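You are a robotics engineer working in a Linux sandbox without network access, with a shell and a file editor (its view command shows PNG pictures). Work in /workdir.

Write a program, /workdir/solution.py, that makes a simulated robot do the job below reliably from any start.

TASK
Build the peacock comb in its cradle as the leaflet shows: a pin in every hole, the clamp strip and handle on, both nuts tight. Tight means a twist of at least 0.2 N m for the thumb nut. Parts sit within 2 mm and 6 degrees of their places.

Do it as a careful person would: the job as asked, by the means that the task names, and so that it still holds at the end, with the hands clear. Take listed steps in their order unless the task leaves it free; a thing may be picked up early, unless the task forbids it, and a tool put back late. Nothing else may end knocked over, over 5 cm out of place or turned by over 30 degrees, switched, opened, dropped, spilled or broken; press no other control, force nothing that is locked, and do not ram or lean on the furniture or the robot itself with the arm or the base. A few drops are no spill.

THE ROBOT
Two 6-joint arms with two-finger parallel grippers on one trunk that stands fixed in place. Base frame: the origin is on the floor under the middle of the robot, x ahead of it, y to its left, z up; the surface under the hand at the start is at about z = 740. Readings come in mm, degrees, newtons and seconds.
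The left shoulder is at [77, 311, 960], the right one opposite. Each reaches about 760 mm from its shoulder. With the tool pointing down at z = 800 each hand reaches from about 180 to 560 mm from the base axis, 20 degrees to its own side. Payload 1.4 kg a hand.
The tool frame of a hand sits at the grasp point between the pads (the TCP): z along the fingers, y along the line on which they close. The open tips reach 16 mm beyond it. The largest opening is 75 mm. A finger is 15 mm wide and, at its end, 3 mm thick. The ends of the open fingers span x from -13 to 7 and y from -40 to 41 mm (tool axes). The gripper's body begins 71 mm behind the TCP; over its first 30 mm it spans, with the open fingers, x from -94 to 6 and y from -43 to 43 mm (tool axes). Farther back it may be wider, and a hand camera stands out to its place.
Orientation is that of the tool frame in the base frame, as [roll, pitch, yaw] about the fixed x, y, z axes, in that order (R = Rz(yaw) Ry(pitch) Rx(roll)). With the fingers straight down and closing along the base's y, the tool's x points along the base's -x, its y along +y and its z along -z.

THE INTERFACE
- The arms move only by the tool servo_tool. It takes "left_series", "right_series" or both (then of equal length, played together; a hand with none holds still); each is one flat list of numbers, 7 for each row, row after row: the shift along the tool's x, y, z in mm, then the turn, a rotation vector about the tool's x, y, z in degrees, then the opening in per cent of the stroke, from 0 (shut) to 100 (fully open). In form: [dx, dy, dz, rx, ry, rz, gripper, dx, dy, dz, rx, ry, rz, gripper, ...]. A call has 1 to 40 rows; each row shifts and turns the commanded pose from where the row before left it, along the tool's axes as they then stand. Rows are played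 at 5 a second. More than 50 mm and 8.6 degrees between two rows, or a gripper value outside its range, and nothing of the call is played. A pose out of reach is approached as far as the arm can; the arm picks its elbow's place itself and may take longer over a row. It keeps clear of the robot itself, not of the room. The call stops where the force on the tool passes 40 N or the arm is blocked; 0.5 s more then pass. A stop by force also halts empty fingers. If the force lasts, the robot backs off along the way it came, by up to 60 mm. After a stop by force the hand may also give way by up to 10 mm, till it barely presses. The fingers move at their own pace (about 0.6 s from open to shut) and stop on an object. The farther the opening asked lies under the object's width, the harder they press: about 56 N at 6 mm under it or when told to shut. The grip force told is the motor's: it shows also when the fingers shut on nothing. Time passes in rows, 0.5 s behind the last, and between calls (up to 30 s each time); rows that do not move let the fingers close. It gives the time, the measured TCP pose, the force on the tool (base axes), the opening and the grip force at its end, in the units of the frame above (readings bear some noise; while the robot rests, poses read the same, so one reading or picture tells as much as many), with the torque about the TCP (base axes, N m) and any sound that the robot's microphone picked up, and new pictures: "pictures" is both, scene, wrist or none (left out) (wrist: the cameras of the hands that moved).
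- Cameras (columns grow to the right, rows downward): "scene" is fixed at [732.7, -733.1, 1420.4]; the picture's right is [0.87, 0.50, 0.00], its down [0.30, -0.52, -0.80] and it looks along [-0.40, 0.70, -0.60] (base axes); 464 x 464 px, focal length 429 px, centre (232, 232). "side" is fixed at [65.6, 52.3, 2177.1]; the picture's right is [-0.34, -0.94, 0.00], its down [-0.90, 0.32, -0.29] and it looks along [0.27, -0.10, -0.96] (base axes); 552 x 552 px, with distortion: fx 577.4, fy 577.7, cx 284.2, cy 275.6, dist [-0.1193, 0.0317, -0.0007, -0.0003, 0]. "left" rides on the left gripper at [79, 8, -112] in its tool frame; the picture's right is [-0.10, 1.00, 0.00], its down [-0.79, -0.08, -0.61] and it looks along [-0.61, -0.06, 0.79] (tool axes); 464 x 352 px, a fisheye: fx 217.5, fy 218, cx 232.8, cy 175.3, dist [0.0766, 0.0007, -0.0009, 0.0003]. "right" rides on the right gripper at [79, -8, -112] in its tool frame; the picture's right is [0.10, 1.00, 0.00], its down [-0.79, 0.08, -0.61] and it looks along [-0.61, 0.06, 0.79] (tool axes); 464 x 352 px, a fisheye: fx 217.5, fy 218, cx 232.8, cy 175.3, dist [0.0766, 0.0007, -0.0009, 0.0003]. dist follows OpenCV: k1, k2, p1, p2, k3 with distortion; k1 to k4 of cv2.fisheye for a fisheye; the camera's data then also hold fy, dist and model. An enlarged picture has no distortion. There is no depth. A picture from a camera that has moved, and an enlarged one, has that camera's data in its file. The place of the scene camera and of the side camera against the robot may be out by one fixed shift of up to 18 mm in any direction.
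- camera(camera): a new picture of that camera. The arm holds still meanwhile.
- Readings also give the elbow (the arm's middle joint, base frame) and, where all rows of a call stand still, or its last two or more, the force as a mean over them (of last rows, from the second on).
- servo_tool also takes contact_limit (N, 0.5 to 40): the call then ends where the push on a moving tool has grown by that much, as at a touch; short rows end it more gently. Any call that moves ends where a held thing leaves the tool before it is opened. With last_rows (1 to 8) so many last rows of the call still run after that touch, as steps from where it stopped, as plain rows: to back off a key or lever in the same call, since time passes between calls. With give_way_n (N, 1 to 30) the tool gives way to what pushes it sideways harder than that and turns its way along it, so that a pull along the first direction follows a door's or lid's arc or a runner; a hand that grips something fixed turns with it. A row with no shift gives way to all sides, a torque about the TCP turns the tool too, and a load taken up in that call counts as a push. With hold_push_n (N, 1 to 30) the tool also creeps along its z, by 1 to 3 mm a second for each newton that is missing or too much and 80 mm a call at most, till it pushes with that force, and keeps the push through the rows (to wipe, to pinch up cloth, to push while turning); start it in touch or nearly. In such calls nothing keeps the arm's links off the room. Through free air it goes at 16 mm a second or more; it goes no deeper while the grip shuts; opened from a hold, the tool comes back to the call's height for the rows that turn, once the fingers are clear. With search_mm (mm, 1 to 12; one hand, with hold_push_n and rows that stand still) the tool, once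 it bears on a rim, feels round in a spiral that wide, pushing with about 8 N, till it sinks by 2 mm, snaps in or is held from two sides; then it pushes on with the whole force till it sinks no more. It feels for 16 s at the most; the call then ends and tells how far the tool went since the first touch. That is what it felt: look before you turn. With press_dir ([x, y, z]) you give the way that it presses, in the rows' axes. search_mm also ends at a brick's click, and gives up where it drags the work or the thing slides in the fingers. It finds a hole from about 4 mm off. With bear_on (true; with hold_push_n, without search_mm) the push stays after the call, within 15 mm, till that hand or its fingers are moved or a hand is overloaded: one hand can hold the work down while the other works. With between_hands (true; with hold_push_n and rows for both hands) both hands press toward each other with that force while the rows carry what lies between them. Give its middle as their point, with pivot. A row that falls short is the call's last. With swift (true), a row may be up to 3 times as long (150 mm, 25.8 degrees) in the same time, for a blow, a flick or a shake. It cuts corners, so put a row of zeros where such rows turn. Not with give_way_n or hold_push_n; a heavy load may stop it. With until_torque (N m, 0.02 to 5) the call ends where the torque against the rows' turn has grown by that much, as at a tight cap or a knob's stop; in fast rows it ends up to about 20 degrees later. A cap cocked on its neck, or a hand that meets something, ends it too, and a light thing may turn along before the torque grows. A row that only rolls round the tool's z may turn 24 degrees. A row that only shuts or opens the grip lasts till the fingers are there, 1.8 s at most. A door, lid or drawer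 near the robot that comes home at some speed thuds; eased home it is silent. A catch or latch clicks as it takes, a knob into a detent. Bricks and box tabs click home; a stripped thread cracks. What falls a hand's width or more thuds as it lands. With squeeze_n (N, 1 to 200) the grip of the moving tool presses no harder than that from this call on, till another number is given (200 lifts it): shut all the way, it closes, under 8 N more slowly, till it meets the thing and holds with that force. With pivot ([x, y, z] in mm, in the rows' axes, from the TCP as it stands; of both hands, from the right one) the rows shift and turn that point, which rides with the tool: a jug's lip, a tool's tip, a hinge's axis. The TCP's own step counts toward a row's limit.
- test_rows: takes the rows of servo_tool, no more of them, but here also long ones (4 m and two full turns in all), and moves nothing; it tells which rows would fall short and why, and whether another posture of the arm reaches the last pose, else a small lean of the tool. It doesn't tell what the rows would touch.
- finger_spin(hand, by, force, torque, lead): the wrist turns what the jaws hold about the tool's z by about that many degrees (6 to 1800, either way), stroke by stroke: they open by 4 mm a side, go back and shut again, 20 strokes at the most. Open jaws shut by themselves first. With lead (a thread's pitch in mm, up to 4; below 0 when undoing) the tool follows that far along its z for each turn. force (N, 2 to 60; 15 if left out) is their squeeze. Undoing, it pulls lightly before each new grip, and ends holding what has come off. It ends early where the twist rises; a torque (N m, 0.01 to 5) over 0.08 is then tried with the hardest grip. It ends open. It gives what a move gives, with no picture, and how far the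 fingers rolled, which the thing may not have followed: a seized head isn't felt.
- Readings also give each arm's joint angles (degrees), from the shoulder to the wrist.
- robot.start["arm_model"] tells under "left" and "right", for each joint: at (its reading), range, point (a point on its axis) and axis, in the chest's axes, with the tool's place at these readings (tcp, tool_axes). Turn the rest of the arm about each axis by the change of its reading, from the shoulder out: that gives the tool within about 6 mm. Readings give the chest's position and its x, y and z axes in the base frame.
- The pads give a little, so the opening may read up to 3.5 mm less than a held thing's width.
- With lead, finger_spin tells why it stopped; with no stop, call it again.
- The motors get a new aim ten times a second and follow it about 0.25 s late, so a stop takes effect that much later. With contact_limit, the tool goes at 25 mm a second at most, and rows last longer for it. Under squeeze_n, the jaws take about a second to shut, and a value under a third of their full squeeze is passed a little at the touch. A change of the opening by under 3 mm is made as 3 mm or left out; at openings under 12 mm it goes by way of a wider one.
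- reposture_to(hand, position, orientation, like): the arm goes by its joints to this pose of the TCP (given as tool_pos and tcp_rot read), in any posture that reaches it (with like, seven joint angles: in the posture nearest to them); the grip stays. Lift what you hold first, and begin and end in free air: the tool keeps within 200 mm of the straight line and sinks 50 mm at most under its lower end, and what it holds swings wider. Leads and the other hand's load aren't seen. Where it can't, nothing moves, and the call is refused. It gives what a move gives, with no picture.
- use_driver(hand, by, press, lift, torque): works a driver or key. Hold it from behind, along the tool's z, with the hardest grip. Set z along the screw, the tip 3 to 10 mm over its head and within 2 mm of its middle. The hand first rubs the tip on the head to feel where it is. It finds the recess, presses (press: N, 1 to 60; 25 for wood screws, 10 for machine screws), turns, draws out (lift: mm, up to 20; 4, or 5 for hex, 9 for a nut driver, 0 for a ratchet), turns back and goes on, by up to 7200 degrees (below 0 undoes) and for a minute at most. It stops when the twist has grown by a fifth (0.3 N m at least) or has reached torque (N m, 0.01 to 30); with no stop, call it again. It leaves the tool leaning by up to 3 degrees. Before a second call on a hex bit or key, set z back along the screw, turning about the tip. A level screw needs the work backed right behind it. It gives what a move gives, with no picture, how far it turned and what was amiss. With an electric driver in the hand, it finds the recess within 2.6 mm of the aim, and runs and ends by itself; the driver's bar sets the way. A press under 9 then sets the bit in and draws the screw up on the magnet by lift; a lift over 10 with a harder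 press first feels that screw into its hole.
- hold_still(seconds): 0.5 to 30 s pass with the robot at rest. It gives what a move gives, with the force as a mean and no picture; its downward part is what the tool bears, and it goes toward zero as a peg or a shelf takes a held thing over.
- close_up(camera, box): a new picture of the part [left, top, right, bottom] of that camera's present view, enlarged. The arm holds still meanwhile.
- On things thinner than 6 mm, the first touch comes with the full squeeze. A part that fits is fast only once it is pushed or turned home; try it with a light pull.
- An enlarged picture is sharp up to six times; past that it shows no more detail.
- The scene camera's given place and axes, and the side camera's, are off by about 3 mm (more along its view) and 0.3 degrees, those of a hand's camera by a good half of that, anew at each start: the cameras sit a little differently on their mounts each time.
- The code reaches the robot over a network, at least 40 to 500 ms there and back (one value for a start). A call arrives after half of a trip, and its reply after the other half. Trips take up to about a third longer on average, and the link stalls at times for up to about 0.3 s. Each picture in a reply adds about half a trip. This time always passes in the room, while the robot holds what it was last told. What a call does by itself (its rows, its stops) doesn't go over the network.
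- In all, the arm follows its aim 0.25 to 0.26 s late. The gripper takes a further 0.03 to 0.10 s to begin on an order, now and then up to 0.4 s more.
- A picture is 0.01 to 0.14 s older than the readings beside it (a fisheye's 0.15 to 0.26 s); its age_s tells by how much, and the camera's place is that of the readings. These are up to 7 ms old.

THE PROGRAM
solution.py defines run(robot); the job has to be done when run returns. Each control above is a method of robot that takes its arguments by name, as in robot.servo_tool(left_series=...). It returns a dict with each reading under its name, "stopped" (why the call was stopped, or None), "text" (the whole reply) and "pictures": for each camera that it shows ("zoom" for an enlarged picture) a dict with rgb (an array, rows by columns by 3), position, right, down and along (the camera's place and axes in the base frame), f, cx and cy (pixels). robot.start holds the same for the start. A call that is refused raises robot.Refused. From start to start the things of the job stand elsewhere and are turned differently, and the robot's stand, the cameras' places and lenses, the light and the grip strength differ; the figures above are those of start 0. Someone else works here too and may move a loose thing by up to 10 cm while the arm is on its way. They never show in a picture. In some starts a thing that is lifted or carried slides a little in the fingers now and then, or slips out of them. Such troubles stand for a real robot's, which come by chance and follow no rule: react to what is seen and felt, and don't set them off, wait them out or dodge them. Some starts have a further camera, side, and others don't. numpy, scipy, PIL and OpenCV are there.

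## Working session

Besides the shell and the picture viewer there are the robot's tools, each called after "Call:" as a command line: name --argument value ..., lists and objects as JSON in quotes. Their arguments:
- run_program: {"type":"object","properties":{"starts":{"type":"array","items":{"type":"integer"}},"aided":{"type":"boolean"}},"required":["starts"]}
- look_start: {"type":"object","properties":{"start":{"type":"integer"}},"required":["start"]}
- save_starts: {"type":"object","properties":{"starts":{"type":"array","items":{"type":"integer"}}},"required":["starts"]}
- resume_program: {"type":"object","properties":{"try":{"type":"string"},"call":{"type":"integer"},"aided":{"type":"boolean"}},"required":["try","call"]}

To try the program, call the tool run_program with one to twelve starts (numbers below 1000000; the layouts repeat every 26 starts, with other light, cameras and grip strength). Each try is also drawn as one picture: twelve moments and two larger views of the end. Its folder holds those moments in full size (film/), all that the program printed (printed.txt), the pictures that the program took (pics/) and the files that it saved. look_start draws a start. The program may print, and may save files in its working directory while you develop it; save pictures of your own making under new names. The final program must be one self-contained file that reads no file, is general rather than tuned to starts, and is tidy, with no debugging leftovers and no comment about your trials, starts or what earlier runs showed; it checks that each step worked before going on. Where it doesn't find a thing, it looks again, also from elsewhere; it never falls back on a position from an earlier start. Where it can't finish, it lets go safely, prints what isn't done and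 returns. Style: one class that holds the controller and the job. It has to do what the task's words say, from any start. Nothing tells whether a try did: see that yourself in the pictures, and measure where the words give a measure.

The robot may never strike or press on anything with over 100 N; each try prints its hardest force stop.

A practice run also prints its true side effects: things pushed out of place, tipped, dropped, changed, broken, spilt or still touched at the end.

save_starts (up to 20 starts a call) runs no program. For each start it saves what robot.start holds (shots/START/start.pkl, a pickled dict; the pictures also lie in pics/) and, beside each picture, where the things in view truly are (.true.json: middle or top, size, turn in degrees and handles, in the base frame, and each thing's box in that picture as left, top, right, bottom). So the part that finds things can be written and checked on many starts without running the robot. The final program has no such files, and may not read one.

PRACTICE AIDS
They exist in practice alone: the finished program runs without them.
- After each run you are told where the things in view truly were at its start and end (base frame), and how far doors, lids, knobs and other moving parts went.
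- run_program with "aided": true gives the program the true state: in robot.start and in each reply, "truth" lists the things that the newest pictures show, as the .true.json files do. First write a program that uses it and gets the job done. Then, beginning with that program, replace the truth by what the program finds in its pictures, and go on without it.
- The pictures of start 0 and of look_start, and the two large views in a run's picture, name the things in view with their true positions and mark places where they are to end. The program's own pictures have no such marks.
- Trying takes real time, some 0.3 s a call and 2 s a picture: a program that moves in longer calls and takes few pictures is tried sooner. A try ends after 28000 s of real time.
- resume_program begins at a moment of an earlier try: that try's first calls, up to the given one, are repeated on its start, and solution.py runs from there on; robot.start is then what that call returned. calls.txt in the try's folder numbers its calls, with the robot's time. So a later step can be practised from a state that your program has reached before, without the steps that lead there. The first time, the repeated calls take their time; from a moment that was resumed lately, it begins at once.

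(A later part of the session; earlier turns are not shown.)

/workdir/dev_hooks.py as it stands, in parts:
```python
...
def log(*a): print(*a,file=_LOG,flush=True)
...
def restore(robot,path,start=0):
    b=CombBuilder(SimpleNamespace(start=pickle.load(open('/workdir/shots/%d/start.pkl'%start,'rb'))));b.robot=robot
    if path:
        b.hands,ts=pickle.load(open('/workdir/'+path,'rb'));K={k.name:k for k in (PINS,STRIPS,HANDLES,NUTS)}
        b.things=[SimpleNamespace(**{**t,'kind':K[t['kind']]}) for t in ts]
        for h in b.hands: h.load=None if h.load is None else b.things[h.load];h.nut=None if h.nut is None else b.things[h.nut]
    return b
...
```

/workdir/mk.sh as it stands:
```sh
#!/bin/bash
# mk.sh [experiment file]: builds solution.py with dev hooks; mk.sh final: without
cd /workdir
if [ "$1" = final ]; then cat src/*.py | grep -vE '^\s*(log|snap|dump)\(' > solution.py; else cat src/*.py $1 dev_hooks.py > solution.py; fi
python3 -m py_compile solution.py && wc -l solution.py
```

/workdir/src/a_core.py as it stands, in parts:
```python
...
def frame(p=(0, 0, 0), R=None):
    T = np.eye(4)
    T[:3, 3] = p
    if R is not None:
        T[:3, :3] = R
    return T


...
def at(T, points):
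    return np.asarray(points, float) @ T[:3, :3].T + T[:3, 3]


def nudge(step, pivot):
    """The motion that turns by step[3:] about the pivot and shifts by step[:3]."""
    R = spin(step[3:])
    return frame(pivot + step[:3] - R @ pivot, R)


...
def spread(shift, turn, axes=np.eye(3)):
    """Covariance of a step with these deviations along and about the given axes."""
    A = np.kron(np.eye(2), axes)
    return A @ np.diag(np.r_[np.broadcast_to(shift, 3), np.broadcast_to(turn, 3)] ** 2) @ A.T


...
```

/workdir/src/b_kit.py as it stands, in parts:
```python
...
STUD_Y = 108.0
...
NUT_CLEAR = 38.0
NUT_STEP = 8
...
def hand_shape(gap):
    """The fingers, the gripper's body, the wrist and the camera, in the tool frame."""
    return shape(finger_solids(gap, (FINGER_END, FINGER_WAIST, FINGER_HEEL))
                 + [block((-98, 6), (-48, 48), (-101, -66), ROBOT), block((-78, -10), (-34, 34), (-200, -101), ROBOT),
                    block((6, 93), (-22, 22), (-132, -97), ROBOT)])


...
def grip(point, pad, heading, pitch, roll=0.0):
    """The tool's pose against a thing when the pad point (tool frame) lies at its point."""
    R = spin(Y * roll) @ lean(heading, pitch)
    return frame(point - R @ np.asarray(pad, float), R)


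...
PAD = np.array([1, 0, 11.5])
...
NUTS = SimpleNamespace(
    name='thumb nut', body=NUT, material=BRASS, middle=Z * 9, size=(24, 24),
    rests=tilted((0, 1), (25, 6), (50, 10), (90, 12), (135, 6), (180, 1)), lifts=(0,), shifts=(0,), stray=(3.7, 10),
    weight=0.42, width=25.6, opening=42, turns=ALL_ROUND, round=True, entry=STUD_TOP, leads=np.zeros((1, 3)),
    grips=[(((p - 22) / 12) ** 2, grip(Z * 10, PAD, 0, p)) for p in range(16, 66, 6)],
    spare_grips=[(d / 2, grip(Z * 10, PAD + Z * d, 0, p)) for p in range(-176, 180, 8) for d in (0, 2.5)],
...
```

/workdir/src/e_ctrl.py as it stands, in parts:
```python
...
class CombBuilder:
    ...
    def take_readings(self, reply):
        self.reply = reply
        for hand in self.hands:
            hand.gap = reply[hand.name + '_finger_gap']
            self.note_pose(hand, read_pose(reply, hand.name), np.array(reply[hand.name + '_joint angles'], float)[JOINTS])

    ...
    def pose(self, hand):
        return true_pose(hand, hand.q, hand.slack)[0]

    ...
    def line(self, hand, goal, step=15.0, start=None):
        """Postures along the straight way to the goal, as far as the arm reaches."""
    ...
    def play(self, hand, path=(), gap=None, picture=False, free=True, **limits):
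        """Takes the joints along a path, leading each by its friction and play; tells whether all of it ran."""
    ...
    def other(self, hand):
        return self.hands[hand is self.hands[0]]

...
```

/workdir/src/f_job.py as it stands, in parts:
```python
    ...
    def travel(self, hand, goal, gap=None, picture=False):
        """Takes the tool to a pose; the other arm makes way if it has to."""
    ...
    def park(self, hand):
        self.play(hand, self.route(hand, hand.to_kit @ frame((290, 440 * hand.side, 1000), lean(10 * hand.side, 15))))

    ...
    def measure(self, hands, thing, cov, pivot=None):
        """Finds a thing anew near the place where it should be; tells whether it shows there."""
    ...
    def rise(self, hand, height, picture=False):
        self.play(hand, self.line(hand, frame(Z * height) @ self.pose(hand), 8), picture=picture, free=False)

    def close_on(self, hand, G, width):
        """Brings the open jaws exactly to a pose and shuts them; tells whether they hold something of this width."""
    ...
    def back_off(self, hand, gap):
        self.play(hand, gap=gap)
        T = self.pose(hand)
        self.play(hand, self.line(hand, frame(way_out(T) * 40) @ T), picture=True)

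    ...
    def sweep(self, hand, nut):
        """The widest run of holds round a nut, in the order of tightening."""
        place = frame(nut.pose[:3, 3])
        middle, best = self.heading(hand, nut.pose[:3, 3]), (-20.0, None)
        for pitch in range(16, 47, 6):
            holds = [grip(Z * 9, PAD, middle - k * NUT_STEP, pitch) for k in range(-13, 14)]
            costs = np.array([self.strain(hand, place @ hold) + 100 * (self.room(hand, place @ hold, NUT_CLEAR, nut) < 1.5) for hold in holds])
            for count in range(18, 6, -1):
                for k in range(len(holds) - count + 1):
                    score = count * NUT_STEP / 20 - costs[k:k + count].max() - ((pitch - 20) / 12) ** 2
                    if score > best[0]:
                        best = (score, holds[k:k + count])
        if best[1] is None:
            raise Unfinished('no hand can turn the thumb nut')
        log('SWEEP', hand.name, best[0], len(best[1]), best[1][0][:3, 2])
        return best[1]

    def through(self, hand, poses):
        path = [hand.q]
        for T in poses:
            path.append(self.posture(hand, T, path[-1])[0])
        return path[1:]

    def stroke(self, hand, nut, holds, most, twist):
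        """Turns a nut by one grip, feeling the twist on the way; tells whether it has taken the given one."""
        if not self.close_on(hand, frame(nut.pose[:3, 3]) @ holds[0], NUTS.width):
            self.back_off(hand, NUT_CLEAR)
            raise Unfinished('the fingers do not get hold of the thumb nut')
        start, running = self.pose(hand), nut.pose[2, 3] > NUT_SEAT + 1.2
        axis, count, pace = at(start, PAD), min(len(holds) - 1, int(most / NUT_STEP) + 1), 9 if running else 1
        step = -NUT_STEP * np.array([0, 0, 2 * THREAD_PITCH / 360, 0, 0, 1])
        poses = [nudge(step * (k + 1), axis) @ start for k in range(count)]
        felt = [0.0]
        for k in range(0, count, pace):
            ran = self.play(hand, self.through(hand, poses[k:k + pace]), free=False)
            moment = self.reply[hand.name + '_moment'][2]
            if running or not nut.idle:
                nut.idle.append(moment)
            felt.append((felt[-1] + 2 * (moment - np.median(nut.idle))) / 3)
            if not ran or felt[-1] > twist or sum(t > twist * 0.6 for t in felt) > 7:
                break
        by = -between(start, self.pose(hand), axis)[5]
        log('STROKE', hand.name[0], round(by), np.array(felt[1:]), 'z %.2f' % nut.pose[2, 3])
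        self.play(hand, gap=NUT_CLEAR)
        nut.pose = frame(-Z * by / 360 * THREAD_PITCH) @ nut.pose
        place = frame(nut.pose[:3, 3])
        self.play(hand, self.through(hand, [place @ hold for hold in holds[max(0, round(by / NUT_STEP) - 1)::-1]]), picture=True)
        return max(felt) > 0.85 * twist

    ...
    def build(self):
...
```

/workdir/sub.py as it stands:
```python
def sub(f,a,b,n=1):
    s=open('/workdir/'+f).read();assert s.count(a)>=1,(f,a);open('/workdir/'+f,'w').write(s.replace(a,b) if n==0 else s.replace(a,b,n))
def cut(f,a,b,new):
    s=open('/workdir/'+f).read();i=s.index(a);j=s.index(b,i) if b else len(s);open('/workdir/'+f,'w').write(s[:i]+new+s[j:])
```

```bash
cd /workdir; cat > exp/e17.py <<'E'

def probe(b,hand,sense=1,steps=12,stop=0.6):
    nut=hand.nut;holds=b.sweep(hand,nut)[::sense]
    nut.pose=frame((0,STUD_Y*hand.side,nut.pose[2,3]))
    G=frame(nut.pose[:3,3])@holds[0]
    b.travel(hand,frame(Z*25)@G,NUT_CLEAR,True);b.play(hand,b.line(hand,G,5),picture=True)
    b.measure([hand],nut,spread((0.5,0.5,0.4),0.5));nut.pose=frame(nut.pose[:3,3])
    b.close_on(hand,frame(nut.pose[:3,3])@holds[0],NUTS.width)
    start=b.pose(hand);axis=at(start,PAD);step=-sense*NUT_STEP*np.array([0,0,2/360,0,0,1])
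    def yaw():
        r=b.robot.camera(camera=b.other(hand).name);tr=r['truth'];tr=tr.get('things',[]) if isinstance(tr,dict) else tr
        ns=sorted([t for t in tr if t['name']=='thumb nut'],key=lambda t:t['centre'][1]*hand.side)
        return (ns[-1]['yaw'],ns[-1]['foot_top_z'][0]) if len(ns)==2 else (999,0)
    out=['%d'%yaw()[0]]
    for k in range(min(steps,len(holds)-1)):
        b.play(hand,b.through(hand,[nudge(step*(k+1),axis)@start]),free=False)
        m=b.reply[hand.name+'_moment'][2];out.append('%d@%d'%(round(100*m),yaw()[0]))
        if abs(m)>stop: break
    log('PROBE',hand.name,sense,' '.join(out),yaw());print(hand.name,sense,' '.join(out))
    b.back_off(hand,NUT_CLEAR)
def run(robot):
    b=restore(robot,STATE,LAYOUT);b.take_readings(robot.hold_still(seconds=0.5));L,R=b.hands
    for h,s in PLAN_: probe(b,b.hands[h],s)
E
(cat exp/e17.py; echo "STATE,LAYOUT,PLAN_='runs/038_start81/state_718.pkl',3,[(1,1),(0,1),(1,1),(0,1),(1,-1),(0,-1)]") > tmp/e.py; ./mk.sh tmp/e.py
```

```text
1654 solution.py
```

Call:
resume_program --try "038_start81" --call 718 --aided true

```text
start 81: the program ran to its end; ended at 1889 s after 224 calls; force stops 0; side effects: none; picture: runs/039_start81/film.png
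truly, at the start (base frame, mm): comb pin middle [531.0, 230.0, 788.0], turned -90.0 degrees; comb pin middle [531.0, 272.0, 788.0], turned -90.0 degrees; comb pin middle [531.0, 314.0, 788.0], turned -90.0 degrees; comb pin middle [531.0, 356.0, 788.0], turned -90.0 degrees; comb pin middle [531.0, -170.0, 788.0], turned -90.0 degrees; comb pin middle [531.0, -212.0, 788.0], turned -90.0 degrees; comb pin middle [531.0, -254.0, 788.0], turned -90.0 degrees; comb pin middle [531.0, -296.0, 788.0], turned -90.0 degrees; clamp strip middle [406.0, 230.0, 765.0], turned -90.0 degrees; comb handle middle [436.0, -325.0, 770.0], turned -90.0 degrees; thumb nut middle [337.0, -124.0, 760.0], turned -175.0 degrees; thumb nut middle [348.0, 260.0, 760.0], turned -52.0 degrees; comb bar middle [511.0, 30.0, 821.0], turned -90.0 degrees; kit board middle [481.0, 30.0, 773.0], turned -90.0 degrees
truly, at the end (base frame, mm): comb pin middle [500.0, 107.0, 790.0], turned -105.0 degrees; comb pin middle [500.0, 63.0, 790.0], turned -120.0 degrees; comb pin middle [522.0, 41.0, 790.0], turned -119.0 degrees; comb pin middle [522.0, 85.0, 790.0], turned -120.0 degrees; comb pin middle [500.0, 19.0, 790.0], turned -75.0 degrees; comb pin middle [500.0, -25.0, 790.0], turned -74.0 degrees; comb pin middle [522.0, -3.0, 790.0], turned -60.0 degrees; clamp strip middle [511.0, 30.0, 825.0], turned -90.0 degrees; comb handle middle [511.0, 30.0, 851.0], turned 90.0 degrees; thumb nut middle [512.0, -79.0, 839.0], turned 98.0 degrees; thumb nut middle [511.0, 137.0, 840.0], turned -17.0 degrees; comb bar middle [511.0, 29.0, 821.0], turned -90.0 degrees; kit board middle [481.0, 30.0, 773.0], turned -90.0 degrees; leaflet middle [798.0, -81.0, 873.0], turned -75.0 degrees
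right 1 9 31@9 49@9 31@9 15@9 42@8 50@8 30@8 17@8 46@8 44@8 24@8 22@8
left 1 -106 17@-106 38@-106 50@-106 33@-107 16@-106 35@-107 47@-107 14@-107 35@-107 3@-107 6@-107 5@-107
right 1 9 31@8 50@8 36@8 35@6 27@6 57@6 40@6 16@6 39@6 53@6 24@6 17@6
left 1 -108 21@-108 27@-108 56@-108 40@-108 20@-109 36@-109 49@-109 36@-109 29@-109 7@-109 1@-109 7@-109
right -1 6 -9@14 -12@22 -9@30 -23@38 -10@46 -11@54 -10@62 -11@70 -10@78 -42@82 -40@90 -34@98
left -1 -109 -45@-106 -40@-98 -32@-90 -28@-82 -24@-74 -21@-65 -15@-57 -15@-49 -9@-41 -12@-33 -8@-25 -11@-17
```

```bash
cd /workdir; sed -i 's/def probe(b,hand,sense=1,steps=12,stop=0.6):/def probe(b,hand,sense=1,steps=12,first=0,stop=0.7):/; s/holds=b.sweep(hand,nut)\[::sense\]/holds=b.sweep(hand,nut)[::sense][first:]/; s/for h,s in PLAN_: probe(b,b.hands\[h\],s)/for h,*s in PLAN_: probe(b,b.hands[h],*s)/' exp/e17.py; (cat exp/e17.py; echo "STATE,LAYOUT,PLAN_='runs/038_start81/state_718.pkl',3,[(1,-1,5,0),(1,1,6,8),(1,-1,12,0),(1,-1,8,0),(1,1,8,6),(1,1,8,6),(1,1,8,6),(1,1,8,6),(1,-1,6,4)]") > tmp/e.py; ./mk.sh tmp/e.py; grep -il crack runs/03*/calls.txt runs/03*/dev.txt | head
```

```text
1654 solution.py
```

Call:
resume_program --try "038_start81" --call 718 --aided true

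```text
start 81: the program ran to its end; ended at 1892 s after 215 calls; force stops 0; side effects: none; picture: runs/040_start81/film.png
truly, at the start (base frame, mm): comb pin middle [531.0, 230.0, 788.0], turned -90.0 degrees; comb pin middle [531.0, 272.0, 788.0], turned -90.0 degrees; comb pin middle [531.0, 314.0, 788.0], turned -90.0 degrees; comb pin middle [531.0, 356.0, 788.0], turned -90.0 degrees; comb pin middle [531.0, -170.0, 788.0], turned -90.0 degrees; comb pin middle [531.0, -212.0, 788.0], turned -90.0 degrees; comb pin middle [531.0, -254.0, 788.0], turned -90.0 degrees; comb pin middle [531.0, -296.0, 788.0], turned -90.0 degrees; clamp strip middle [406.0, 230.0, 765.0], turned -90.0 degrees; comb handle middle [436.0, -325.0, 770.0], turned -90.0 degrees; thumb nut middle [337.0, -124.0, 760.0], turned -175.0 degrees; thumb nut middle [348.0, 260.0, 760.0], turned -52.0 degrees; comb bar middle [511.0, 30.0, 821.0], turned -90.0 degrees; kit board middle [481.0, 30.0, 773.0], turned -90.0 degrees
truly, at the end (base frame, mm): comb pin middle [500.0, 64.0, 790.0], turned -120.0 degrees; comb pin middle [500.0, 20.0, 790.0], turned -75.0 degrees; comb pin middle [500.0, -24.0, 790.0], turned -74.0 degrees; clamp strip middle [511.0, 30.0, 825.0], turned -90.0 degrees; comb handle middle [511.0, 30.0, 851.0], turned 90.0 degrees; thumb nut middle [511.0, -78.0, 839.0], turned 96.0 degrees; thumb nut middle [510.0, 138.0, 839.0], turned -106.0 degrees; comb bar middle [511.0, 30.0, 821.0], turned -90.0 degrees; kit board middle [481.0, 30.0, 773.0], turned -90.0 degrees; leaflet middle [798.0, -81.0, 873.0], turned -75.0 degrees
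right -1 9 -41@10 -43@10 -18@10 -12@10 -44@10
right 1 11 46@10 42@10 19@10 33@10 50@10 36@9
right -1 10 -10@14 -10@23 -10@31 -11@39 -10@47 -8@54 -10@62 -17@70 -6@78 -7@86 -10@94 -10@102
right -1 102 -21@103 -21@110 -23@119 -25@127 -24@135 -16@143 -16@151 -14@159
right 1 159 23@152 21@145 24@137 27@129 32@122 29@117 13@117 25@115
right 1 115 11@110 10@102 11@94 11@86 12@78 11@70 11@62 11@54
right 1 54 43@54 45@53 26@53 25@53 47@53 41@53 25@52 21@52
right 1 52 36@52 49@52 32@52 9@52 41@51 43@51 30@51 20@51
right -1 51 -9@58 -12@65 -9@73 -8@81 -7@89 -11@96
```

```bash
cd /workdir; python3 - <<'E'
import re,numpy as np
np.set_printoptions(precision=2,suppress=True,linewidth=200)
for run in ('040_start81','039_start81'):
  rows=[];grip=None
  for l in open(f'runs/{run}/dev.txt'):
    m=re.match(r'#(\d+) (\w) t\d+ rows (\d+) at \[(.*?)\] err \[(.*?)\].* F \[(.*?)\] \[(.*?)\] gap (\S+) (\S+)',l)
    if m and float(m[9])>20:
        rows.append(np.r_[[float(x) for x in m[4].split()],[float(x) for x in m[6].split(',')],[float(x) for x in m[7].split(',')],float(m[8])])
    if l.startswith('PROBE'):
        R=np.array(rows);rows=[]
        print(l.split()[1][0],l.split()[2].rjust(2),' '.join(l.split()[4:8]).ljust(34),'z0 %.1f'%R[0,2],'F',R[1:5,3:6].mean(0).round(1),'M',R[1:5,6:9].mean(0),'gap',R[:7,9])
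E
python3 - <<'E'
import cv2,glob
fs=sorted(glob.glob('/workdir/runs/040_start81/v*.jpg'));print(fs[:9])
E
```

```text
r -1 -41@10 -43@10 -18@10 -12@10        z0 852.1 F [4.3 3.6 0.4] M [-0.08  0.07 -0.29] gap [24.2 24.2 24.7 24.7 24.2 23.9]
r  1 46@10 42@10 19@10 33@10            z0 849.8 F [-3.3 -3.8 -0. ] M [0.12 0.   0.35] gap [24.2 24.2 24.7 24.7 24.2 24.4 24.7]
r -1 -10@14 -10@23 -10@31 -11@39        z0 849.8 F [ 4.1  3.1 -0.1] M [-0.01  0.01 -0.1 ] gap [24.2 24.2 24.2 24.2 24.2 24.2 24.2]
r -1 -21@103 -21@110 -23@119 -25@127    z0 850.6 F [2.8 2.9 0.1] M [ 0.1  -0.06 -0.23] gap [24.4 24.2 24.2 24.2 24.2 24.2 24.2]
r  1 23@152 21@145 24@137 27@129        z0 850.5 F [ 0.3 -1.5  0.8] M [0.   0.03 0.24] gap [24.7 24.7 24.7 24.7 24.7 24.7 24.7]
r  1 11@110 10@102 11@94 11@86          z0 849.8 F [-0.1 -0.5 -0.7] M [-0.08  0.01  0.11] gap [24.2 24.2 24.2 24.2 24.2 24.2 24.2]
r  1 43@54 45@53 26@53 25@53            z0 850.2 F [ 0.1 -1.2 -0.1] M [0.05 0.03 0.35] gap [24.2 24.2 24.7 24.7 24.2 24.2 24.7]
r  1 36@52 49@52 32@52 9@52             z0 850.3 F [ 0.8 -0.5 -0.8] M [0.01 0.   0.32] gap [24.2 24.2 24.4 24.7 24.2 24.2 24.7]
r -1 -9@58 -12@65 -9@73 -8@81           z0 849.2 F [ 3.4  2.5 -0.2] M [ 0.06 -0.04 -0.1 ] gap [24.7 24.7 24.7 24.7 24.7 24.7 24.7]
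r  1 31@9 49@9 31@9 15@9                z0 850.7 F [ 3.2  0.4 -0.2] M [0.04 0.08 0.32] gap [24.4 24.2 24.4 24.7 24.4 24.2 24.4]
l  1 17@-106 38@-106 50@-106 33@-107    z0 853.2 F [ 3.5 -2.2  0.2] M [0.1  0.05 0.35] gap [24.7 24.4 24.2 24.4 24.7 24.2 23.9]
r  1 31@8 50@8 36@8 35@6                z0 849.1 F [ 3.5 -0.1  2.6] M [0.03 0.08 0.38] gap [24.4 24.2 24.4 24.7 24.7 24.2 24.4]
l  1 21@-108 27@-108 56@-108 40@-108    z0 853.4 F [ 3.6 -2.9  0.1] M [ 0.05 -0.01  0.36] gap [24.7 24.7 24.2 24.4 24.7 24.7 23.9]
r -1 -9@14 -12@22 -9@30 -23@38          z0 849.7 F [1.8 3.  3. ] M [-0.08  0.03 -0.13] gap [24.2 24.2 24.2 24.2 24.2 24.2 24.2]
l -1 -45@-106 -40@-98 -32@-90 -28@-82   z0 851.7 F [4.4 0.  0.4] M [ 0.02  0.12 -0.36] gap [24.2 24.2 24.2 24.2 24.2 24.2 24.2]
['/workdir/runs/040_start81/v001_thumb_nut.jpg', '/workdir/runs/040_start81/v002_thumb_nut.jpg', '/workdir/runs/040_start81/v003_thumb_nut.jpg', '/workdir/runs/040_start81/v004_thumb_nut.jpg', '/workdir/runs/040_start81/v005_thumb_nut.jpg', '/workdir/runs/040_start81/v006_thumb_nut.jpg', '/workdir/runs/040_start81/v007_thumb_nut.jpg', '/workdir/runs/040_start81/v008_thumb_nut.jpg', '/workdir/runs/040_start81/v009_thumb_nut.jpg']
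```

```bash
cd /workdir; cat > exp/e18.py <<'E'

def probe(b,hand,sense,first,dz,steps=3):
    nut=hand.nut
    if not hasattr(hand,'holds'): hand.holds=b.sweep(hand,nut);hand.z=nut.pose[2,3]
    holds=hand.holds[::sense][first:]
    nut.pose=frame((0,STUD_Y*hand.side,hand.z))
    G=frame(nut.pose[:3,3]+Z*dz)@holds[0]
    b.travel(hand,frame(Z*15)@G,NUT_CLEAR,True);b.play(hand,b.line(hand,G,5),picture=True)
    b.measure([hand],nut,spread((0.5,0.5,0.4),0.5));zz=nut.pose[2,3];nut.pose=frame((*nut.pose[:2,3],hand.z))
    b.close_on(hand,frame(nut.pose[:3,3]+Z*dz)@holds[0],NUTS.width)
    start=b.pose(hand);axis=at(start,PAD);step=-sense*NUT_STEP*np.array([0,0,2/360,0,0,1])
    out=[];gap=hand.gap
    for k in range(steps):
        b.play(hand,b.through(hand,[nudge(step*(k+1),axis)@start]),free=False)
        out.append(round(100*b.reply[hand.name+'_moment'][2]))
    tip=at(start,hand_shape(24).points)[:,2].min()
    print(hand.name[0],sense,first,'dz',dz,'pad %.1f tip %.1f'%(axis[2]-hand.z,tip-hand.z),'gap',gap,out,'FREE' if max(np.abs(out))<20 else '')
    b.play(hand,gap=NUT_CLEAR);b.rise(hand,12)
def run(robot):
    b=restore(robot,STATE,LAYOUT);b.take_readings(robot.hold_still(seconds=0.5));L,R=b.hands
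    for h,*s in PLAN_: probe(b,b.hands[h],*s)
E
(cat exp/e18.py; echo "STATE,LAYOUT,PLAN_='runs/038_start81/state_718.pkl',3,[(1,s,f,dz) for f in (2,7,11) for dz in (-1.5,0,1.5,3) for s in (-1,1)]") > tmp/e.py; ./mk.sh tmp/e.py
```

```text
1652 solution.py
```

Call:
resume_program --try "038_start81" --call 718 --aided true

```text
start 81: the program ran to its end; ended at 2089 s after 243 calls; force stops 0; side effects: none; picture: runs/041_start81/film.png
truly, at the start (base frame, mm): comb pin middle [531.0, 230.0, 788.0], turned -90.0 degrees; comb pin middle [531.0, 272.0, 788.0], turned -90.0 degrees; comb pin middle [531.0, 314.0, 788.0], turned -90.0 degrees; comb pin middle [531.0, 356.0, 788.0], turned -90.0 degrees; comb pin middle [531.0, -170.0, 788.0], turned -90.0 degrees; comb pin middle [531.0, -212.0, 788.0], turned -90.0 degrees; comb pin middle [531.0, -254.0, 788.0], turned -90.0 degrees; comb pin middle [531.0, -296.0, 788.0], turned -90.0 degrees; clamp strip middle [406.0, 230.0, 765.0], turned -90.0 degrees; comb handle middle [436.0, -325.0, 770.0], turned -90.0 degrees; thumb nut middle [337.0, -124.0, 760.0], turned -175.0 degrees; thumb nut middle [348.0, 260.0, 760.0], turned -52.0 degrees; comb bar middle [511.0, 30.0, 821.0], turned -90.0 degrees; kit board middle [481.0, 30.0, 773.0], turned -90.0 degrees
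truly, at the end (base frame, mm): comb pin middle [500.0, 108.0, 790.0], turned -105.0 degrees; comb pin middle [500.0, 64.0, 790.0], turned -120.0 degrees; comb pin middle [500.0, 20.0, 790.0], turned -75.0 degrees; comb pin middle [500.0, -24.0, 790.0], turned -75.0 degrees; clamp strip middle [512.0, 31.0, 825.0], turned -90.0 degrees; comb handle middle [511.0, 31.0, 851.0], turned 90.0 degrees; thumb nut middle [510.0, -77.0, 839.0], turned 10.0 degrees; thumb nut middle [511.0, 139.0, 839.0], turned -106.0 degrees; comb bar middle [511.0, 31.0, 821.0], turned -90.0 degrees; kit board middle [481.0, 30.0, 773.0], turned -90.0 degrees; leaflet middle [798.0, -81.0, 873.0], turned -75.0 degrees
r -1 2 dz -1.5 pad 7.3 tip 1.2 gap 24.7 [-12, -11, -8] FREE
r 1 2 dz -1.5 pad 7.0 tip 1.0 gap 24.2 [48, 14, 11] 
r -1 2 dz 0 pad 9.1 tip 3.1 gap 24.2 [-43, -24, -13] 
r 1 2 dz 0 pad 8.3 tip 2.2 gap 24.7 [17, 47, 45] 
r -1 2 dz 1.5 pad 10.9 tip 4.8 gap 24.2 [-35, -24, -9] 
r 1 2 dz 1.5 pad 10.8 tip 4.8 gap 24.7 [15, 49, 42] 
r -1 2 dz 3 pad 11.3 tip 5.3 gap 24.2 [-40, -26, -9] 
r 1 2 dz 3 pad 11.7 tip 5.6 gap 24.7 [20, 45, 43] 
r -1 7 dz -1.5 pad 6.7 tip 0.6 gap 24.7 [-12, -7, -9] FREE
r 1 7 dz -1.5 pad 8.2 tip 2.1 gap 24.7 [16, 43, 15] 
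r -1 7 dz 0 pad 7.9 tip 1.9 gap 24.2 [-46, -31, -15] 
r 1 7 dz 0 pad 7.5 tip 1.5 gap 24.7 [33, 17, 44] 
r -1 7 dz 1.5 pad 10.2 tip 4.0 gap 24.2 [-45, -29, -16] 
r 1 7 dz 1.5 pad 11.3 tip 5.2 gap 24.7 [30, 20, 47] 
r -1 7 dz 3 pad 10.2 tip 4.1 gap 24.2 [-48, -35, -12] 
r 1 7 dz 3 pad 11.0 tip 5.0 gap 24.7 [28, 17, 47] 
r -1 11 dz -1.5 pad 7.2 tip 1.1 gap 24.4 [-44, -23, -19] 
r 1 11 dz -1.5 pad 6.3 tip 0.3 gap 24.7 [15, 16, 14] FREE
r -1 11 dz 0 pad 8.9 tip 2.8 gap 24.2 [-39, -49, -27] 
r 1 11 dz 0 pad 10.1 tip 4.0 gap 24.4 [22, 52, 40] 
r -1 11 dz 1.5 pad 10.1 tip 4.0 gap 24.2 [-42, -49, -32] 
r 1 11 dz 1.5 pad 9.4 tip 3.3 gap 24.4 [30, 55, 39] 
r -1 11 dz 3 pad 10.9 tip 4.8 gap 24.4 [-30, -46, -35] 
r 1 11 dz 3 pad 11.6 tip 5.5 gap 24.4 [27, 53, 38]
```

```bash
cd /workdir; python3 - <<'E'
exec(open('sub.py').read())
sub('src/f_job.py','''        """The widest run of holds round a nut, in the order of tightening."""''','''        """The widest run of holds round a nut, in the order of tightening; the fingertips stay well over its seat."""''')
sub('src/f_job.py','grip(Z * 9, PAD, middle','grip(Z * 11, PAD, middle')
sub('src/f_job.py','tells whether it has taken the given one."""','tells whether it takes the given one at the end."""')
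sub('src/f_job.py','return max(felt) > 0.85 * twist','return max(felt[-4:]) > 0.85 * twist')
E
cat > exp/e19.py <<'E'

def undo(b,hand,steps=5):
    nut=hand.nut;holds=b.sweep(hand,nut)[::-1][2:]
    nut.pose=frame((0,STUD_Y*hand.side,nut.pose[2,3]))
    G=frame(nut.pose[:3,3])@holds[0]
    b.travel(hand,frame(Z*25)@G,NUT_CLEAR,True);b.play(hand,b.line(hand,G,5),picture=True)
    b.measure([hand],nut,spread((0.5,0.5,0.4),0.5));nut.pose=frame(nut.pose[:3,3])
    b.close_on(hand,frame(nut.pose[:3,3])@holds[0],NUTS.width)
    start=b.pose(hand);axis=at(start,PAD);step=NUT_STEP*np.array([0,0,2/360,0,0,1]);out=[]
    for k in range(steps):
        b.play(hand,b.through(hand,[nudge(step*(k+1),axis)@start]),free=False)
        out.append(round(100*b.reply[hand.name+'_moment'][2]))
    log('UNDO',hand.name,out,'idle %.2f'%np.median(nut.idle));print('undo',hand.name,out,'idle %.2f'%np.median(nut.idle))
    b.back_off(hand,NUT_CLEAR)
def run(robot):
    b=CombBuilder(robot);b.build()
    for h in b.hands[::-1]: undo(b,h,3)
    for h in b.hands: b.park(h)
E
./mk.sh exp/e19.py
```

```text
1648 solution.py
```

Call:
run_program --starts '[81,84,55,104,108,109,113,114,115,117]' --aided true

```text
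start 81: the program ran to its end; ended at 1629 s after 736 calls; force stops 0; side effects: none; picture: runs/042_start81/film.png
truly, at the start (base frame, mm): comb pin middle [531.0, 230.0, 788.0], turned -90.0 degrees; comb pin middle [531.0, 272.0, 788.0], turned -90.0 degrees; comb pin middle [531.0, 314.0, 788.0], turned -90.0 degrees; comb pin middle [531.0, 356.0, 788.0], turned -90.0 degrees; comb pin middle [531.0, -170.0, 788.0], turned -90.0 degrees; comb pin middle [531.0, -212.0, 788.0], turned -90.0 degrees; comb pin middle [531.0, -254.0, 788.0], turned -90.0 degrees; comb pin middle [531.0, -296.0, 788.0], turned -90.0 degrees; clamp strip middle [406.0, 230.0, 765.0], turned -90.0 degrees; comb handle middle [436.0, -325.0, 770.0], turned -90.0 degrees; thumb nut middle [337.0, -124.0, 760.0], turned -175.0 degrees; thumb nut middle [348.0, 260.0, 760.0], turned -52.0 degrees; comb bar middle [511.0, 30.0, 821.0], turned -90.0 degrees; kit board middle [481.0, 30.0, 773.0], turned -90.0 degrees
truly, at the end (base frame, mm): comb pin middle [500.0, 107.0, 790.0], turned -105.0 degrees; comb pin middle [499.0, 63.0, 790.0], turned -120.0 degrees; comb pin middle [522.0, 41.0, 790.0], turned -120.0 degrees; comb pin middle [521.0, 85.0, 790.0], turned -120.0 degrees; comb pin middle [500.0, 19.0, 790.0], turned -75.0 degrees; comb pin middle [500.0, -25.0, 790.0], turned -75.0 degrees; comb pin middle [522.0, -3.0, 790.0], turned -60.0 degrees; clamp strip middle [511.0, 31.0, 825.0], turned -90.0 degrees; comb handle middle [511.0, 30.0, 851.0], turned 90.0 degrees; thumb nut middle [512.0, -77.0, 839.0], turned -163.0 degrees; thumb nut middle [510.0, 139.0, 839.0], turned -155.0 degrees
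The comb is built and both nuts are tight.
undo right [-7, -17, -17] idle 0.06
undo left [-44, -21, -10] idle 0.05

start 84: the program ran to its end; ended at 1538 s after 750 calls; force stops 0; side effects: none; picture: runs/042_start84/film.png
truly, at the start (base frame, mm): comb pin middle [531.0, 230.0, 788.0], turned -90.0 degrees; comb pin middle [531.0, 272.0, 788.0], turned -90.0 degrees; comb pin middle [531.0, 314.0, 788.0], turned -90.0 degrees; comb pin middle [531.0, 356.0, 788.0], turned -90.0 degrees; comb pin middle [531.0, -170.0, 788.0], turned -90.0 degrees; comb pin middle [531.0, -212.0, 788.0], turned -90.0 degrees; comb pin middle [531.0, -254.0, 788.0], turned -90.0 degrees; comb pin middle [531.0, -296.0, 788.0], turned -90.0 degrees; clamp strip middle [406.0, 230.0, 765.0], turned -90.0 degrees; comb handle middle [353.0, -162.0, 775.0], turned 70.0 degrees; thumb nut middle [487.0, 231.0, 760.0], turned 30.0 degrees; thumb nut middle [336.0, 57.0, 760.0], turned 5.0 degrees
truly, at the end (base frame, mm): comb pin middle [499.0, 107.0, 790.0], turned -104.0 degrees; comb pin middle [499.0, 63.0, 790.0], turned -119.0 degrees; comb pin middle [522.0, 41.0, 790.0], turned -119.0 degrees; comb pin middle [522.0, 85.0, 790.0], turned -119.0 degrees; comb pin middle [500.0, 19.0, 790.0], turned -74.0 degrees; comb pin middle [500.0, -25.0, 790.0], turned -75.0 degrees; comb pin middle [523.0, -47.0, 790.0], turned -74.0 degrees; comb pin middle [522.0, -3.0, 790.0], turned -60.0 degrees; clamp strip middle [511.0, 30.0, 825.0], turned -89.0 degrees; comb handle middle [511.0, 30.0, 851.0], turned 91.0 degrees; thumb nut middle [512.0, -78.0, 839.0], turned -74.0 degrees; thumb nut middle [510.0, 138.0, 839.0], turned -4.0 degrees
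The comb is built and both nuts are tight.
undo right [-28, -30, -38] idle 0.06
undo left [-40, -37, -31] idle 0.05

start 55: the program ran to its end; ended at 1709 s after 716 calls; force stops 0; side effects: none; picture: runs/042_start55/film.png
truly, at the start (base frame, mm): comb pin middle [531.0, 230.0, 788.0], turned -90.0 degrees; comb pin middle [531.0, 272.0, 788.0], turned -90.0 degrees; comb pin middle [531.0, 314.0, 788.0], turned -90.0 degrees; comb pin middle [531.0, 356.0, 788.0], turned -90.0 degrees; comb pin middle [531.0, -170.0, 788.0], turned -90.0 degrees; comb pin middle [531.0, -212.0, 788.0], turned -90.0 degrees; comb pin middle [531.0, -254.0, 788.0], turned -90.0 degrees; comb pin middle [531.0, -296.0, 788.0], turned -90.0 degrees; clamp strip middle [406.0, 230.0, 765.0], turned -90.0 degrees; comb handle middle [436.0, -325.0, 770.0], turned -90.0 degrees; thumb nut middle [337.0, -124.0, 760.0], turned -175.0 degrees; thumb nut middle [348.0, 260.0, 760.0], turned -52.0 degrees
truly, at the end (base frame, mm): comb pin middle [499.0, 108.0, 790.0], turned -104.0 degrees; comb pin middle [500.0, 63.0, 790.0], turned -119.0 degrees; comb pin middle [522.0, 42.0, 790.0], turned -119.0 degrees; comb pin middle [521.0, 85.0, 790.0], turned -120.0 degrees; comb pin middle [500.0, 19.0, 790.0], turned -74.0 degrees; comb pin middle [500.0, -25.0, 790.0], turned -74.0 degrees; comb pin middle [523.0, -46.0, 790.0], turned -75.0 degrees; comb pin middle [522.0, -2.0, 790.0], turned -60.0 degrees; clamp strip middle [511.0, 31.0, 825.0], turned -89.0 degrees; comb handle middle [511.0, 31.0, 851.0], turned 91.0 degrees; thumb nut middle [512.0, -77.0, 839.0], turned 106.0 degrees; thumb nut middle [510.0, 139.0, 839.0], turned -101.0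 degrees
The comb is built and both nuts are tight.
undo right [-25, -20, -29] idle 0.06
undo left [-31, -48, -40] idle 0.07

start 104: the program ran to its end; ended at 1540 s after 738 calls; force stops 0; side effects: none; picture: runs/042_start104/film.png
truly, at the start (base frame, mm): comb pin middle [531.0, 180.0, 788.0], turned -90.0 degrees; comb pin middle [531.0, 222.0, 788.0], turned -90.0 degrees; comb pin middle [531.0, 264.0, 788.0], turned -90.0 degrees; comb pin middle [531.0, 306.0, 788.0], turned -90.0 degrees; comb pin middle [531.0, -220.0, 788.0], turned -90.0 degrees; comb pin middle [531.0, -262.0, 788.0], turned -90.0 degrees; comb pin middle [531.0, -304.0, 788.0], turned -90.0 degrees; comb pin middle [531.0, -346.0, 788.0], turned -90.0 degrees; clamp strip middle [406.0, 180.0, 765.0], turned -90.0 degrees; comb handle middle [406.0, -220.0, 775.0], turned -90.0 degrees; thumb nut middle [428.0, -66.0, 760.0], turned 125.0 degrees; thumb nut middle [456.0, -192.0, 760.0], turned -65.0 degrees; comb bar middle [511.0, -20.0, 821.0], turned -90.0 degrees; kit board middle [481.0, -20.0, 773.0], turned -90.0 degrees
truly, at the end (base frame, mm): comb pin middle [499.0, 57.0, 790.0], turned -105.0 degrees; comb pin middle [500.0, 13.0, 790.0], turned -105.0 degrees; comb pin middle [521.0, -9.0, 790.0], turned -120.0 degrees; comb pin middle [521.0, 36.0, 790.0], turned -119.0 degrees; comb pin middle [500.0, -31.0, 790.0], turned -74.0 degrees; comb pin middle [500.0, -75.0, 790.0], turned -61.0 degrees; comb pin middle [522.0, -97.0, 790.0], turned -75.0 degrees; comb pin middle [522.0, -53.0, 790.0], turned -60.0 degrees; clamp strip middle [511.0, -19.0, 825.0], turned -90.0 degrees; comb handle middle [511.0, -19.0, 851.0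], turned -90.0 degrees; thumb nut middle [511.0, 88.0, 839.0], turned 49.0 degrees; thumb nut middle [511.0, -128.0, 839.0], turned -50.0 degrees
The comb is built and both nuts are tight.
undo right [-14, -31, -24] idle 0.07
undo left [-22, -18, -52] idle 0.06

start 108: the program ran to its end; ended at 1630 s after 752 calls; force stops 0; side effects: none; picture: runs/042_start108/film.png
truly, at the start (base frame, mm): comb pin middle [531.0, 180.0, 788.0], turned -90.0 degrees; comb pin middle [531.0, 222.0, 788.0], turned -90.0 degrees; comb pin middle [531.0, 264.0, 788.0], turned -90.0 degrees; comb pin middle [531.0, 306.0, 788.0], turned -90.0 degrees; comb pin middle [531.0, -220.0, 788.0], turned -90.0 degrees; comb pin middle [531.0, -262.0, 788.0], turned -90.0 degrees; comb pin middle [531.0, -304.0, 788.0], turned -90.0 degrees; comb pin middle [531.0, -346.0, 788.0], turned -90.0 degrees; clamp strip middle [406.0, 180.0, 765.0], turned -90.0 degrees; comb handle middle [406.0, -220.0, 775.0], turned -90.0 degrees; thumb nut middle [466.0, -125.0, 760.0], turned 28.0 degrees; thumb nut middle [321.0, -119.0, 752.0], turned 163.0 degrees
truly, at the end (base frame, mm): comb pin middle [499.0, 57.0, 790.0], turned -102.0 degrees; comb pin middle [500.0, 13.0, 790.0], turned -105.0 degrees; comb pin middle [522.0, -8.0, 790.0], turned -120.0 degrees; comb pin middle [522.0, 36.0, 790.0], turned -119.0 degrees; comb pin middle [500.0, -31.0, 790.0], turned -75.0 degrees; comb pin middle [500.0, -74.0, 790.0], turned -60.0 degrees; comb pin middle [522.0, -96.0, 790.0], turned -75.0 degrees; clamp strip middle [511.0, -19.0, 825.0], turned -90.0 degrees; comb handle middle [511.0, -19.0, 851.0], turned -90.0 degrees; thumb nut middle [511.0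, -127.0, 839.0], turned 8.0 degrees; thumb nut middle [510.0, 89.0, 839.0], turned -22.0 degrees
The comb is built and both nuts are tight.
undo right [-28, -28, -26] idle 0.04
undo left [-35, -53, -38] idle 0.05

start 109: the program ran to its end; ended at 1530 s after 784 calls; force stops 0; side effects: none; picture: runs/042_start109/film.png
truly, at the start (base frame, mm): comb pin middle [531.0, 130.0, 788.0], turned -90.0 degrees; comb pin middle [531.0, 172.0, 788.0], turned -90.0 degrees; comb pin middle [531.0, 214.0, 788.0], turned -90.0 degrees; comb pin middle [531.0, 256.0, 788.0], turned -90.0 degrees; comb pin middle [531.0, -270.0, 788.0], turned -90.0 degrees; comb pin middle [531.0, -312.0, 788.0], turned -90.0 degrees; comb pin middle [531.0, -354.0, 788.0], turned -90.0 degrees; comb pin middle [531.0, -396.0, 788.0], turned -90.0 degrees; clamp strip middle [406.0, 130.0, 765.0], turned -90.0 degrees; comb handle middle [336.0, -291.0, 770.0], turned -109.0 degrees; thumb nut middle [315.0, 63.0, 753.0], turned 90.0 degrees; thumb nut middle [469.0, 118.0, 760.0], turned -108.0 degrees
truly, at the end (base frame, mm): comb pin middle [500.0, 7.0, 790.0], turned -106.0 degrees; comb pin middle [500.0, -37.0, 790.0], turned -105.0 degrees; comb pin middle [522.0, -59.0, 790.0], turned -120.0 degrees; comb pin middle [522.0, -15.0, 790.0], turned -120.0 degrees; comb pin middle [500.0, -81.0, 790.0], turned -60.0 degrees; comb pin middle [501.0, -125.0, 790.0], turned -75.0 degrees; comb pin middle [523.0, -147.0, 790.0], turned -59.0 degrees; comb pin middle [522.0, -103.0, 790.0], turned -59.0 degrees; clamp strip middle [511.0, -70.0, 825.0], turned -90.0 degrees; comb handle middle [511.0, -70.0, 851.0], turned -90.0 degrees; thumb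 nut middle [510.0, 38.0, 840.0], turned -145.0 degrees; thumb nut middle [512.0, -178.0, 839.0], turned 144.0 degrees
The comb is built and both nuts are tight.
undo right [-32, -38, -35] idle 0.06
undo left [-6, -36, -28] idle 0.05

start 113: the program ran to its end; ended at 1780 s after 845 calls; force stops 0; side effects: none; picture: runs/042_start113/film.png
truly, at the start (base frame, mm): comb pin middle [531.0, 280.0, 788.0], turned -90.0 degrees; comb pin middle [531.0, 322.0, 788.0], turned -90.0 degrees; comb pin middle [531.0, 364.0, 788.0], turned -90.0 degrees; comb pin middle [531.0, 406.0, 788.0], turned -90.0 degrees; comb pin middle [531.0, -120.0, 788.0], turned -90.0 degrees; comb pin middle [531.0, -162.0, 788.0], turned -90.0 degrees; comb pin middle [531.0, -204.0, 788.0], turned -90.0 degrees; comb pin middle [531.0, -246.0, 788.0], turned -90.0 degrees; clamp strip middle [406.0, 280.0, 765.0], turned -90.0 degrees; comb handle middle [445.0, -235.0, 775.0], turned -87.0 degrees; thumb nut middle [336.0, 314.0, 760.0], turned -117.0 degrees; thumb nut middle [317.0, 79.0, 747.0], turned -85.0 degrees
truly, at the end (base frame, mm): comb pin middle [499.0, 156.0, 790.0], turned -104.0 degrees; comb pin middle [500.0, 112.0, 790.0], turned -119.0 degrees; comb pin middle [522.0, 90.0, 790.0], turned -119.0 degrees; comb pin middle [522.0, 135.0, 790.0], turned -119.0 degrees; comb pin middle [500.0, 68.0, 790.0], turned -60.0 degrees; comb pin middle [500.0, 24.0, 790.0], turned -75.0 degrees; comb pin middle [523.0, 3.0, 790.0], turned -89.0 degrees; comb pin middle [522.0, 47.0, 790.0], turned -59.0 degrees; clamp strip middle [511.0, 79.0, 825.0], turned -89.0 degrees; comb handle middle [511.0, 80.0, 851.0], turned -89.0 degrees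; thumb nut middle [512.0, -28.0, 839.0], turned 126.0 degrees; thumb nut middle [510.0, 188.0, 839.0], turned -96.0 degrees
The comb is built and both nuts are tight.
undo right [-22, -31, -39] idle 0.06
undo left [-45, -44, -38] idle 0.05

start 114: the program ran to its end; ended at 1685 s after 738 calls; force stops 0; side effects: none; picture: runs/042_start114/film.png
truly, at the start (base frame, mm): comb pin middle [531.0, 280.0, 788.0], turned -90.0 degrees; comb pin middle [531.0, 322.0, 788.0], turned -90.0 degrees; comb pin middle [531.0, 364.0, 788.0], turned -90.0 degrees; comb pin middle [531.0, 406.0, 788.0], turned -90.0 degrees; comb pin middle [531.0, -120.0, 788.0], turned -90.0 degrees; comb pin middle [531.0, -162.0, 788.0], turned -90.0 degrees; comb pin middle [531.0, -204.0, 788.0], turned -90.0 degrees; comb pin middle [531.0, -246.0, 788.0], turned -90.0 degrees; clamp strip middle [406.0, 280.0, 765.0], turned -90.0 degrees; comb handle middle [375.0, -164.0, 775.0], turned 115.0 degrees; thumb nut middle [347.0, 178.0, 760.0], turned 144.0 degrees; thumb nut middle [493.0, -215.0, 760.0], turned -157.0 degrees; comb bar middle [511.0, 80.0, 821.0], turned -90.0 degrees; kit board middle [481.0, 80.0, 773.0], turned -90.0 degrees
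truly, at the end (base frame, mm): comb pin middle [500.0, 157.0, 790.0], turned -105.0 degrees; comb pin middle [500.0, 113.0, 790.0], turned -119.0 degrees; comb pin middle [522.0, 92.0, 790.0], turned -119.0 degrees; comb pin middle [522.0, 135.0, 790.0], turned -134.0 degrees; comb pin middle [500.0, 70.0, 790.0], turned -60.0 degrees; comb pin middle [500.0, 25.0, 790.0], turned -75.0 degrees; comb pin middle [522.0, 4.0, 790.0], turned -90.0 degrees; comb pin middle [522.0, 47.0, 790.0], turned -44.0 degrees; clamp strip middle [511.0, 80.0, 825.0], turned -90.0 degrees; comb handle middle [511.0, 80.0, 851.0], turned 90.0 degrees; thumb nut middle [510.0, 188.0, 840.0], turned 175.0 degrees; thumb nut middle [512.0, -28.0, 839.0], turned 154.0 degrees
The comb is built and both nuts are tight.
undo right [-5, -30, -37] idle 0.05
undo left [-18, -14, -37] idle 0.05

start 115: the program ran to its end; ended at 1545 s after 789 calls; force stops 0; side effects: none; picture: runs/042_start115/film.png
truly, at the start (base frame, mm): comb pin middle [531.0, 230.0, 788.0], turned -90.0 degrees; comb pin middle [531.0, 272.0, 788.0], turned -90.0 degrees; comb pin middle [531.0, 314.0, 788.0], turned -90.0 degrees; comb pin middle [531.0, 356.0, 788.0], turned -90.0 degrees; comb pin middle [531.0, -170.0, 788.0], turned -90.0 degrees; comb pin middle [531.0, -212.0, 788.0], turned -90.0 degrees; comb pin middle [531.0, -254.0, 788.0], turned -90.0 degrees; comb pin middle [531.0, -296.0, 788.0], turned -90.0 degrees; clamp strip middle [406.0, 230.0, 765.0], turned -90.0 degrees; comb handle middle [348.0, -253.0, 775.0], turned -74.0 degrees; thumb nut middle [455.0, -208.0, 760.0], turned -143.0 degrees; thumb nut middle [468.0, 231.0, 760.0], turned -166.0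 degrees; comb bar middle [511.0, 30.0, 821.0], turned -90.0 degrees; kit board middle [481.0, 30.0, 773.0], turned -90.0 degrees
truly, at the end (base frame, mm): comb pin middle [499.0, 107.0, 790.0], turned -103.0 degrees; comb pin middle [500.0, 63.0, 790.0], turned -119.0 degrees; comb pin middle [522.0, 41.0, 790.0], turned -120.0 degrees; comb pin middle [522.0, 85.0, 790.0], turned -120.0 degrees; comb pin middle [500.0, 19.0, 790.0], turned -75.0 degrees; comb pin middle [500.0, -25.0, 790.0], turned -75.0 degrees; comb pin middle [522.0, -3.0, 790.0], turned -60.0 degrees; clamp strip middle [511.0, 30.0, 825.0], turned -90.0 degrees; comb handle middle [511.0, 31.0, 851.0], turned 90.0 degrees; thumb nut middle [512.0, -78.0, 839.0], turned -141.0 degrees; thumb nut middle [510.0, 138.0, 839.0], turned 144.0 degrees
The comb is built and both nuts are tight.
undo right [-17, -15, -21] idle 0.06
undo left [-63, -55, -44] idle 0.05

start 117: the program ran to its end; ended at 1677 s after 766 calls; force stops 0; side effects: none; picture: runs/042_start117/film.png
truly, at the start (base frame, mm): comb pin middle [531.0, 230.0, 788.0], turned -90.0 degrees; comb pin middle [531.0, 272.0, 788.0], turned -90.0 degrees; comb pin middle [531.0, 314.0, 788.0], turned -90.0 degrees; comb pin middle [531.0, 356.0, 788.0], turned -90.0 degrees; comb pin middle [531.0, -170.0, 788.0], turned -90.0 degrees; comb pin middle [531.0, -212.0, 788.0], turned -90.0 degrees; comb pin middle [531.0, -254.0, 788.0], turned -90.0 degrees; comb pin middle [531.0, -296.0, 788.0], turned -90.0 degrees; clamp strip middle [406.0, 230.0, 765.0], turned -90.0 degrees; comb handle middle [381.0, -220.0, 775.0], turned -88.0 degrees; thumb nut middle [317.0, 29.0, 747.0], turned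 -23.0 degrees; thumb nut middle [464.0, -139.0, 760.0], turned -64.0 degrees; comb bar middle [511.0, 30.0, 821.0], turned -90.0 degrees; kit board middle [481.0, 30.0, 773.0], turned -90.0 degrees
truly, at the end (base frame, mm): comb pin middle [499.0, 107.0, 790.0], turned -103.0 degrees; comb pin middle [500.0, 63.0, 790.0], turned -119.0 degrees; comb pin middle [522.0, 42.0, 790.0], turned -119.0 degrees; comb pin middle [521.0, 86.0, 790.0], turned -118.0 degrees; comb pin middle [500.0, 19.0, 790.0], turned -73.0 degrees; comb pin middle [500.0, -25.0, 790.0], turned -74.0 degrees; comb pin middle [522.0, -46.0, 790.0], turned -74.0 degrees; comb pin middle [522.0, -2.0, 790.0], turned -59.0 degrees; clamp strip middle [512.0, 31.0, 825.0], turned -90.0 degrees; comb handle middle [511.0, 31.0, 851.0], turned -90.0 degrees; thumb nut middle [510.0, 139.0, 839.0], turned -98.0 degrees; thumb nut middle [512.0, -77.0, 839.0], turned -109.0 degrees
The comb is built and both nuts are tight.
undo right [-34, -29, -31] idle 0.05
undo left [-29, -32, -59] idle 0.04
```

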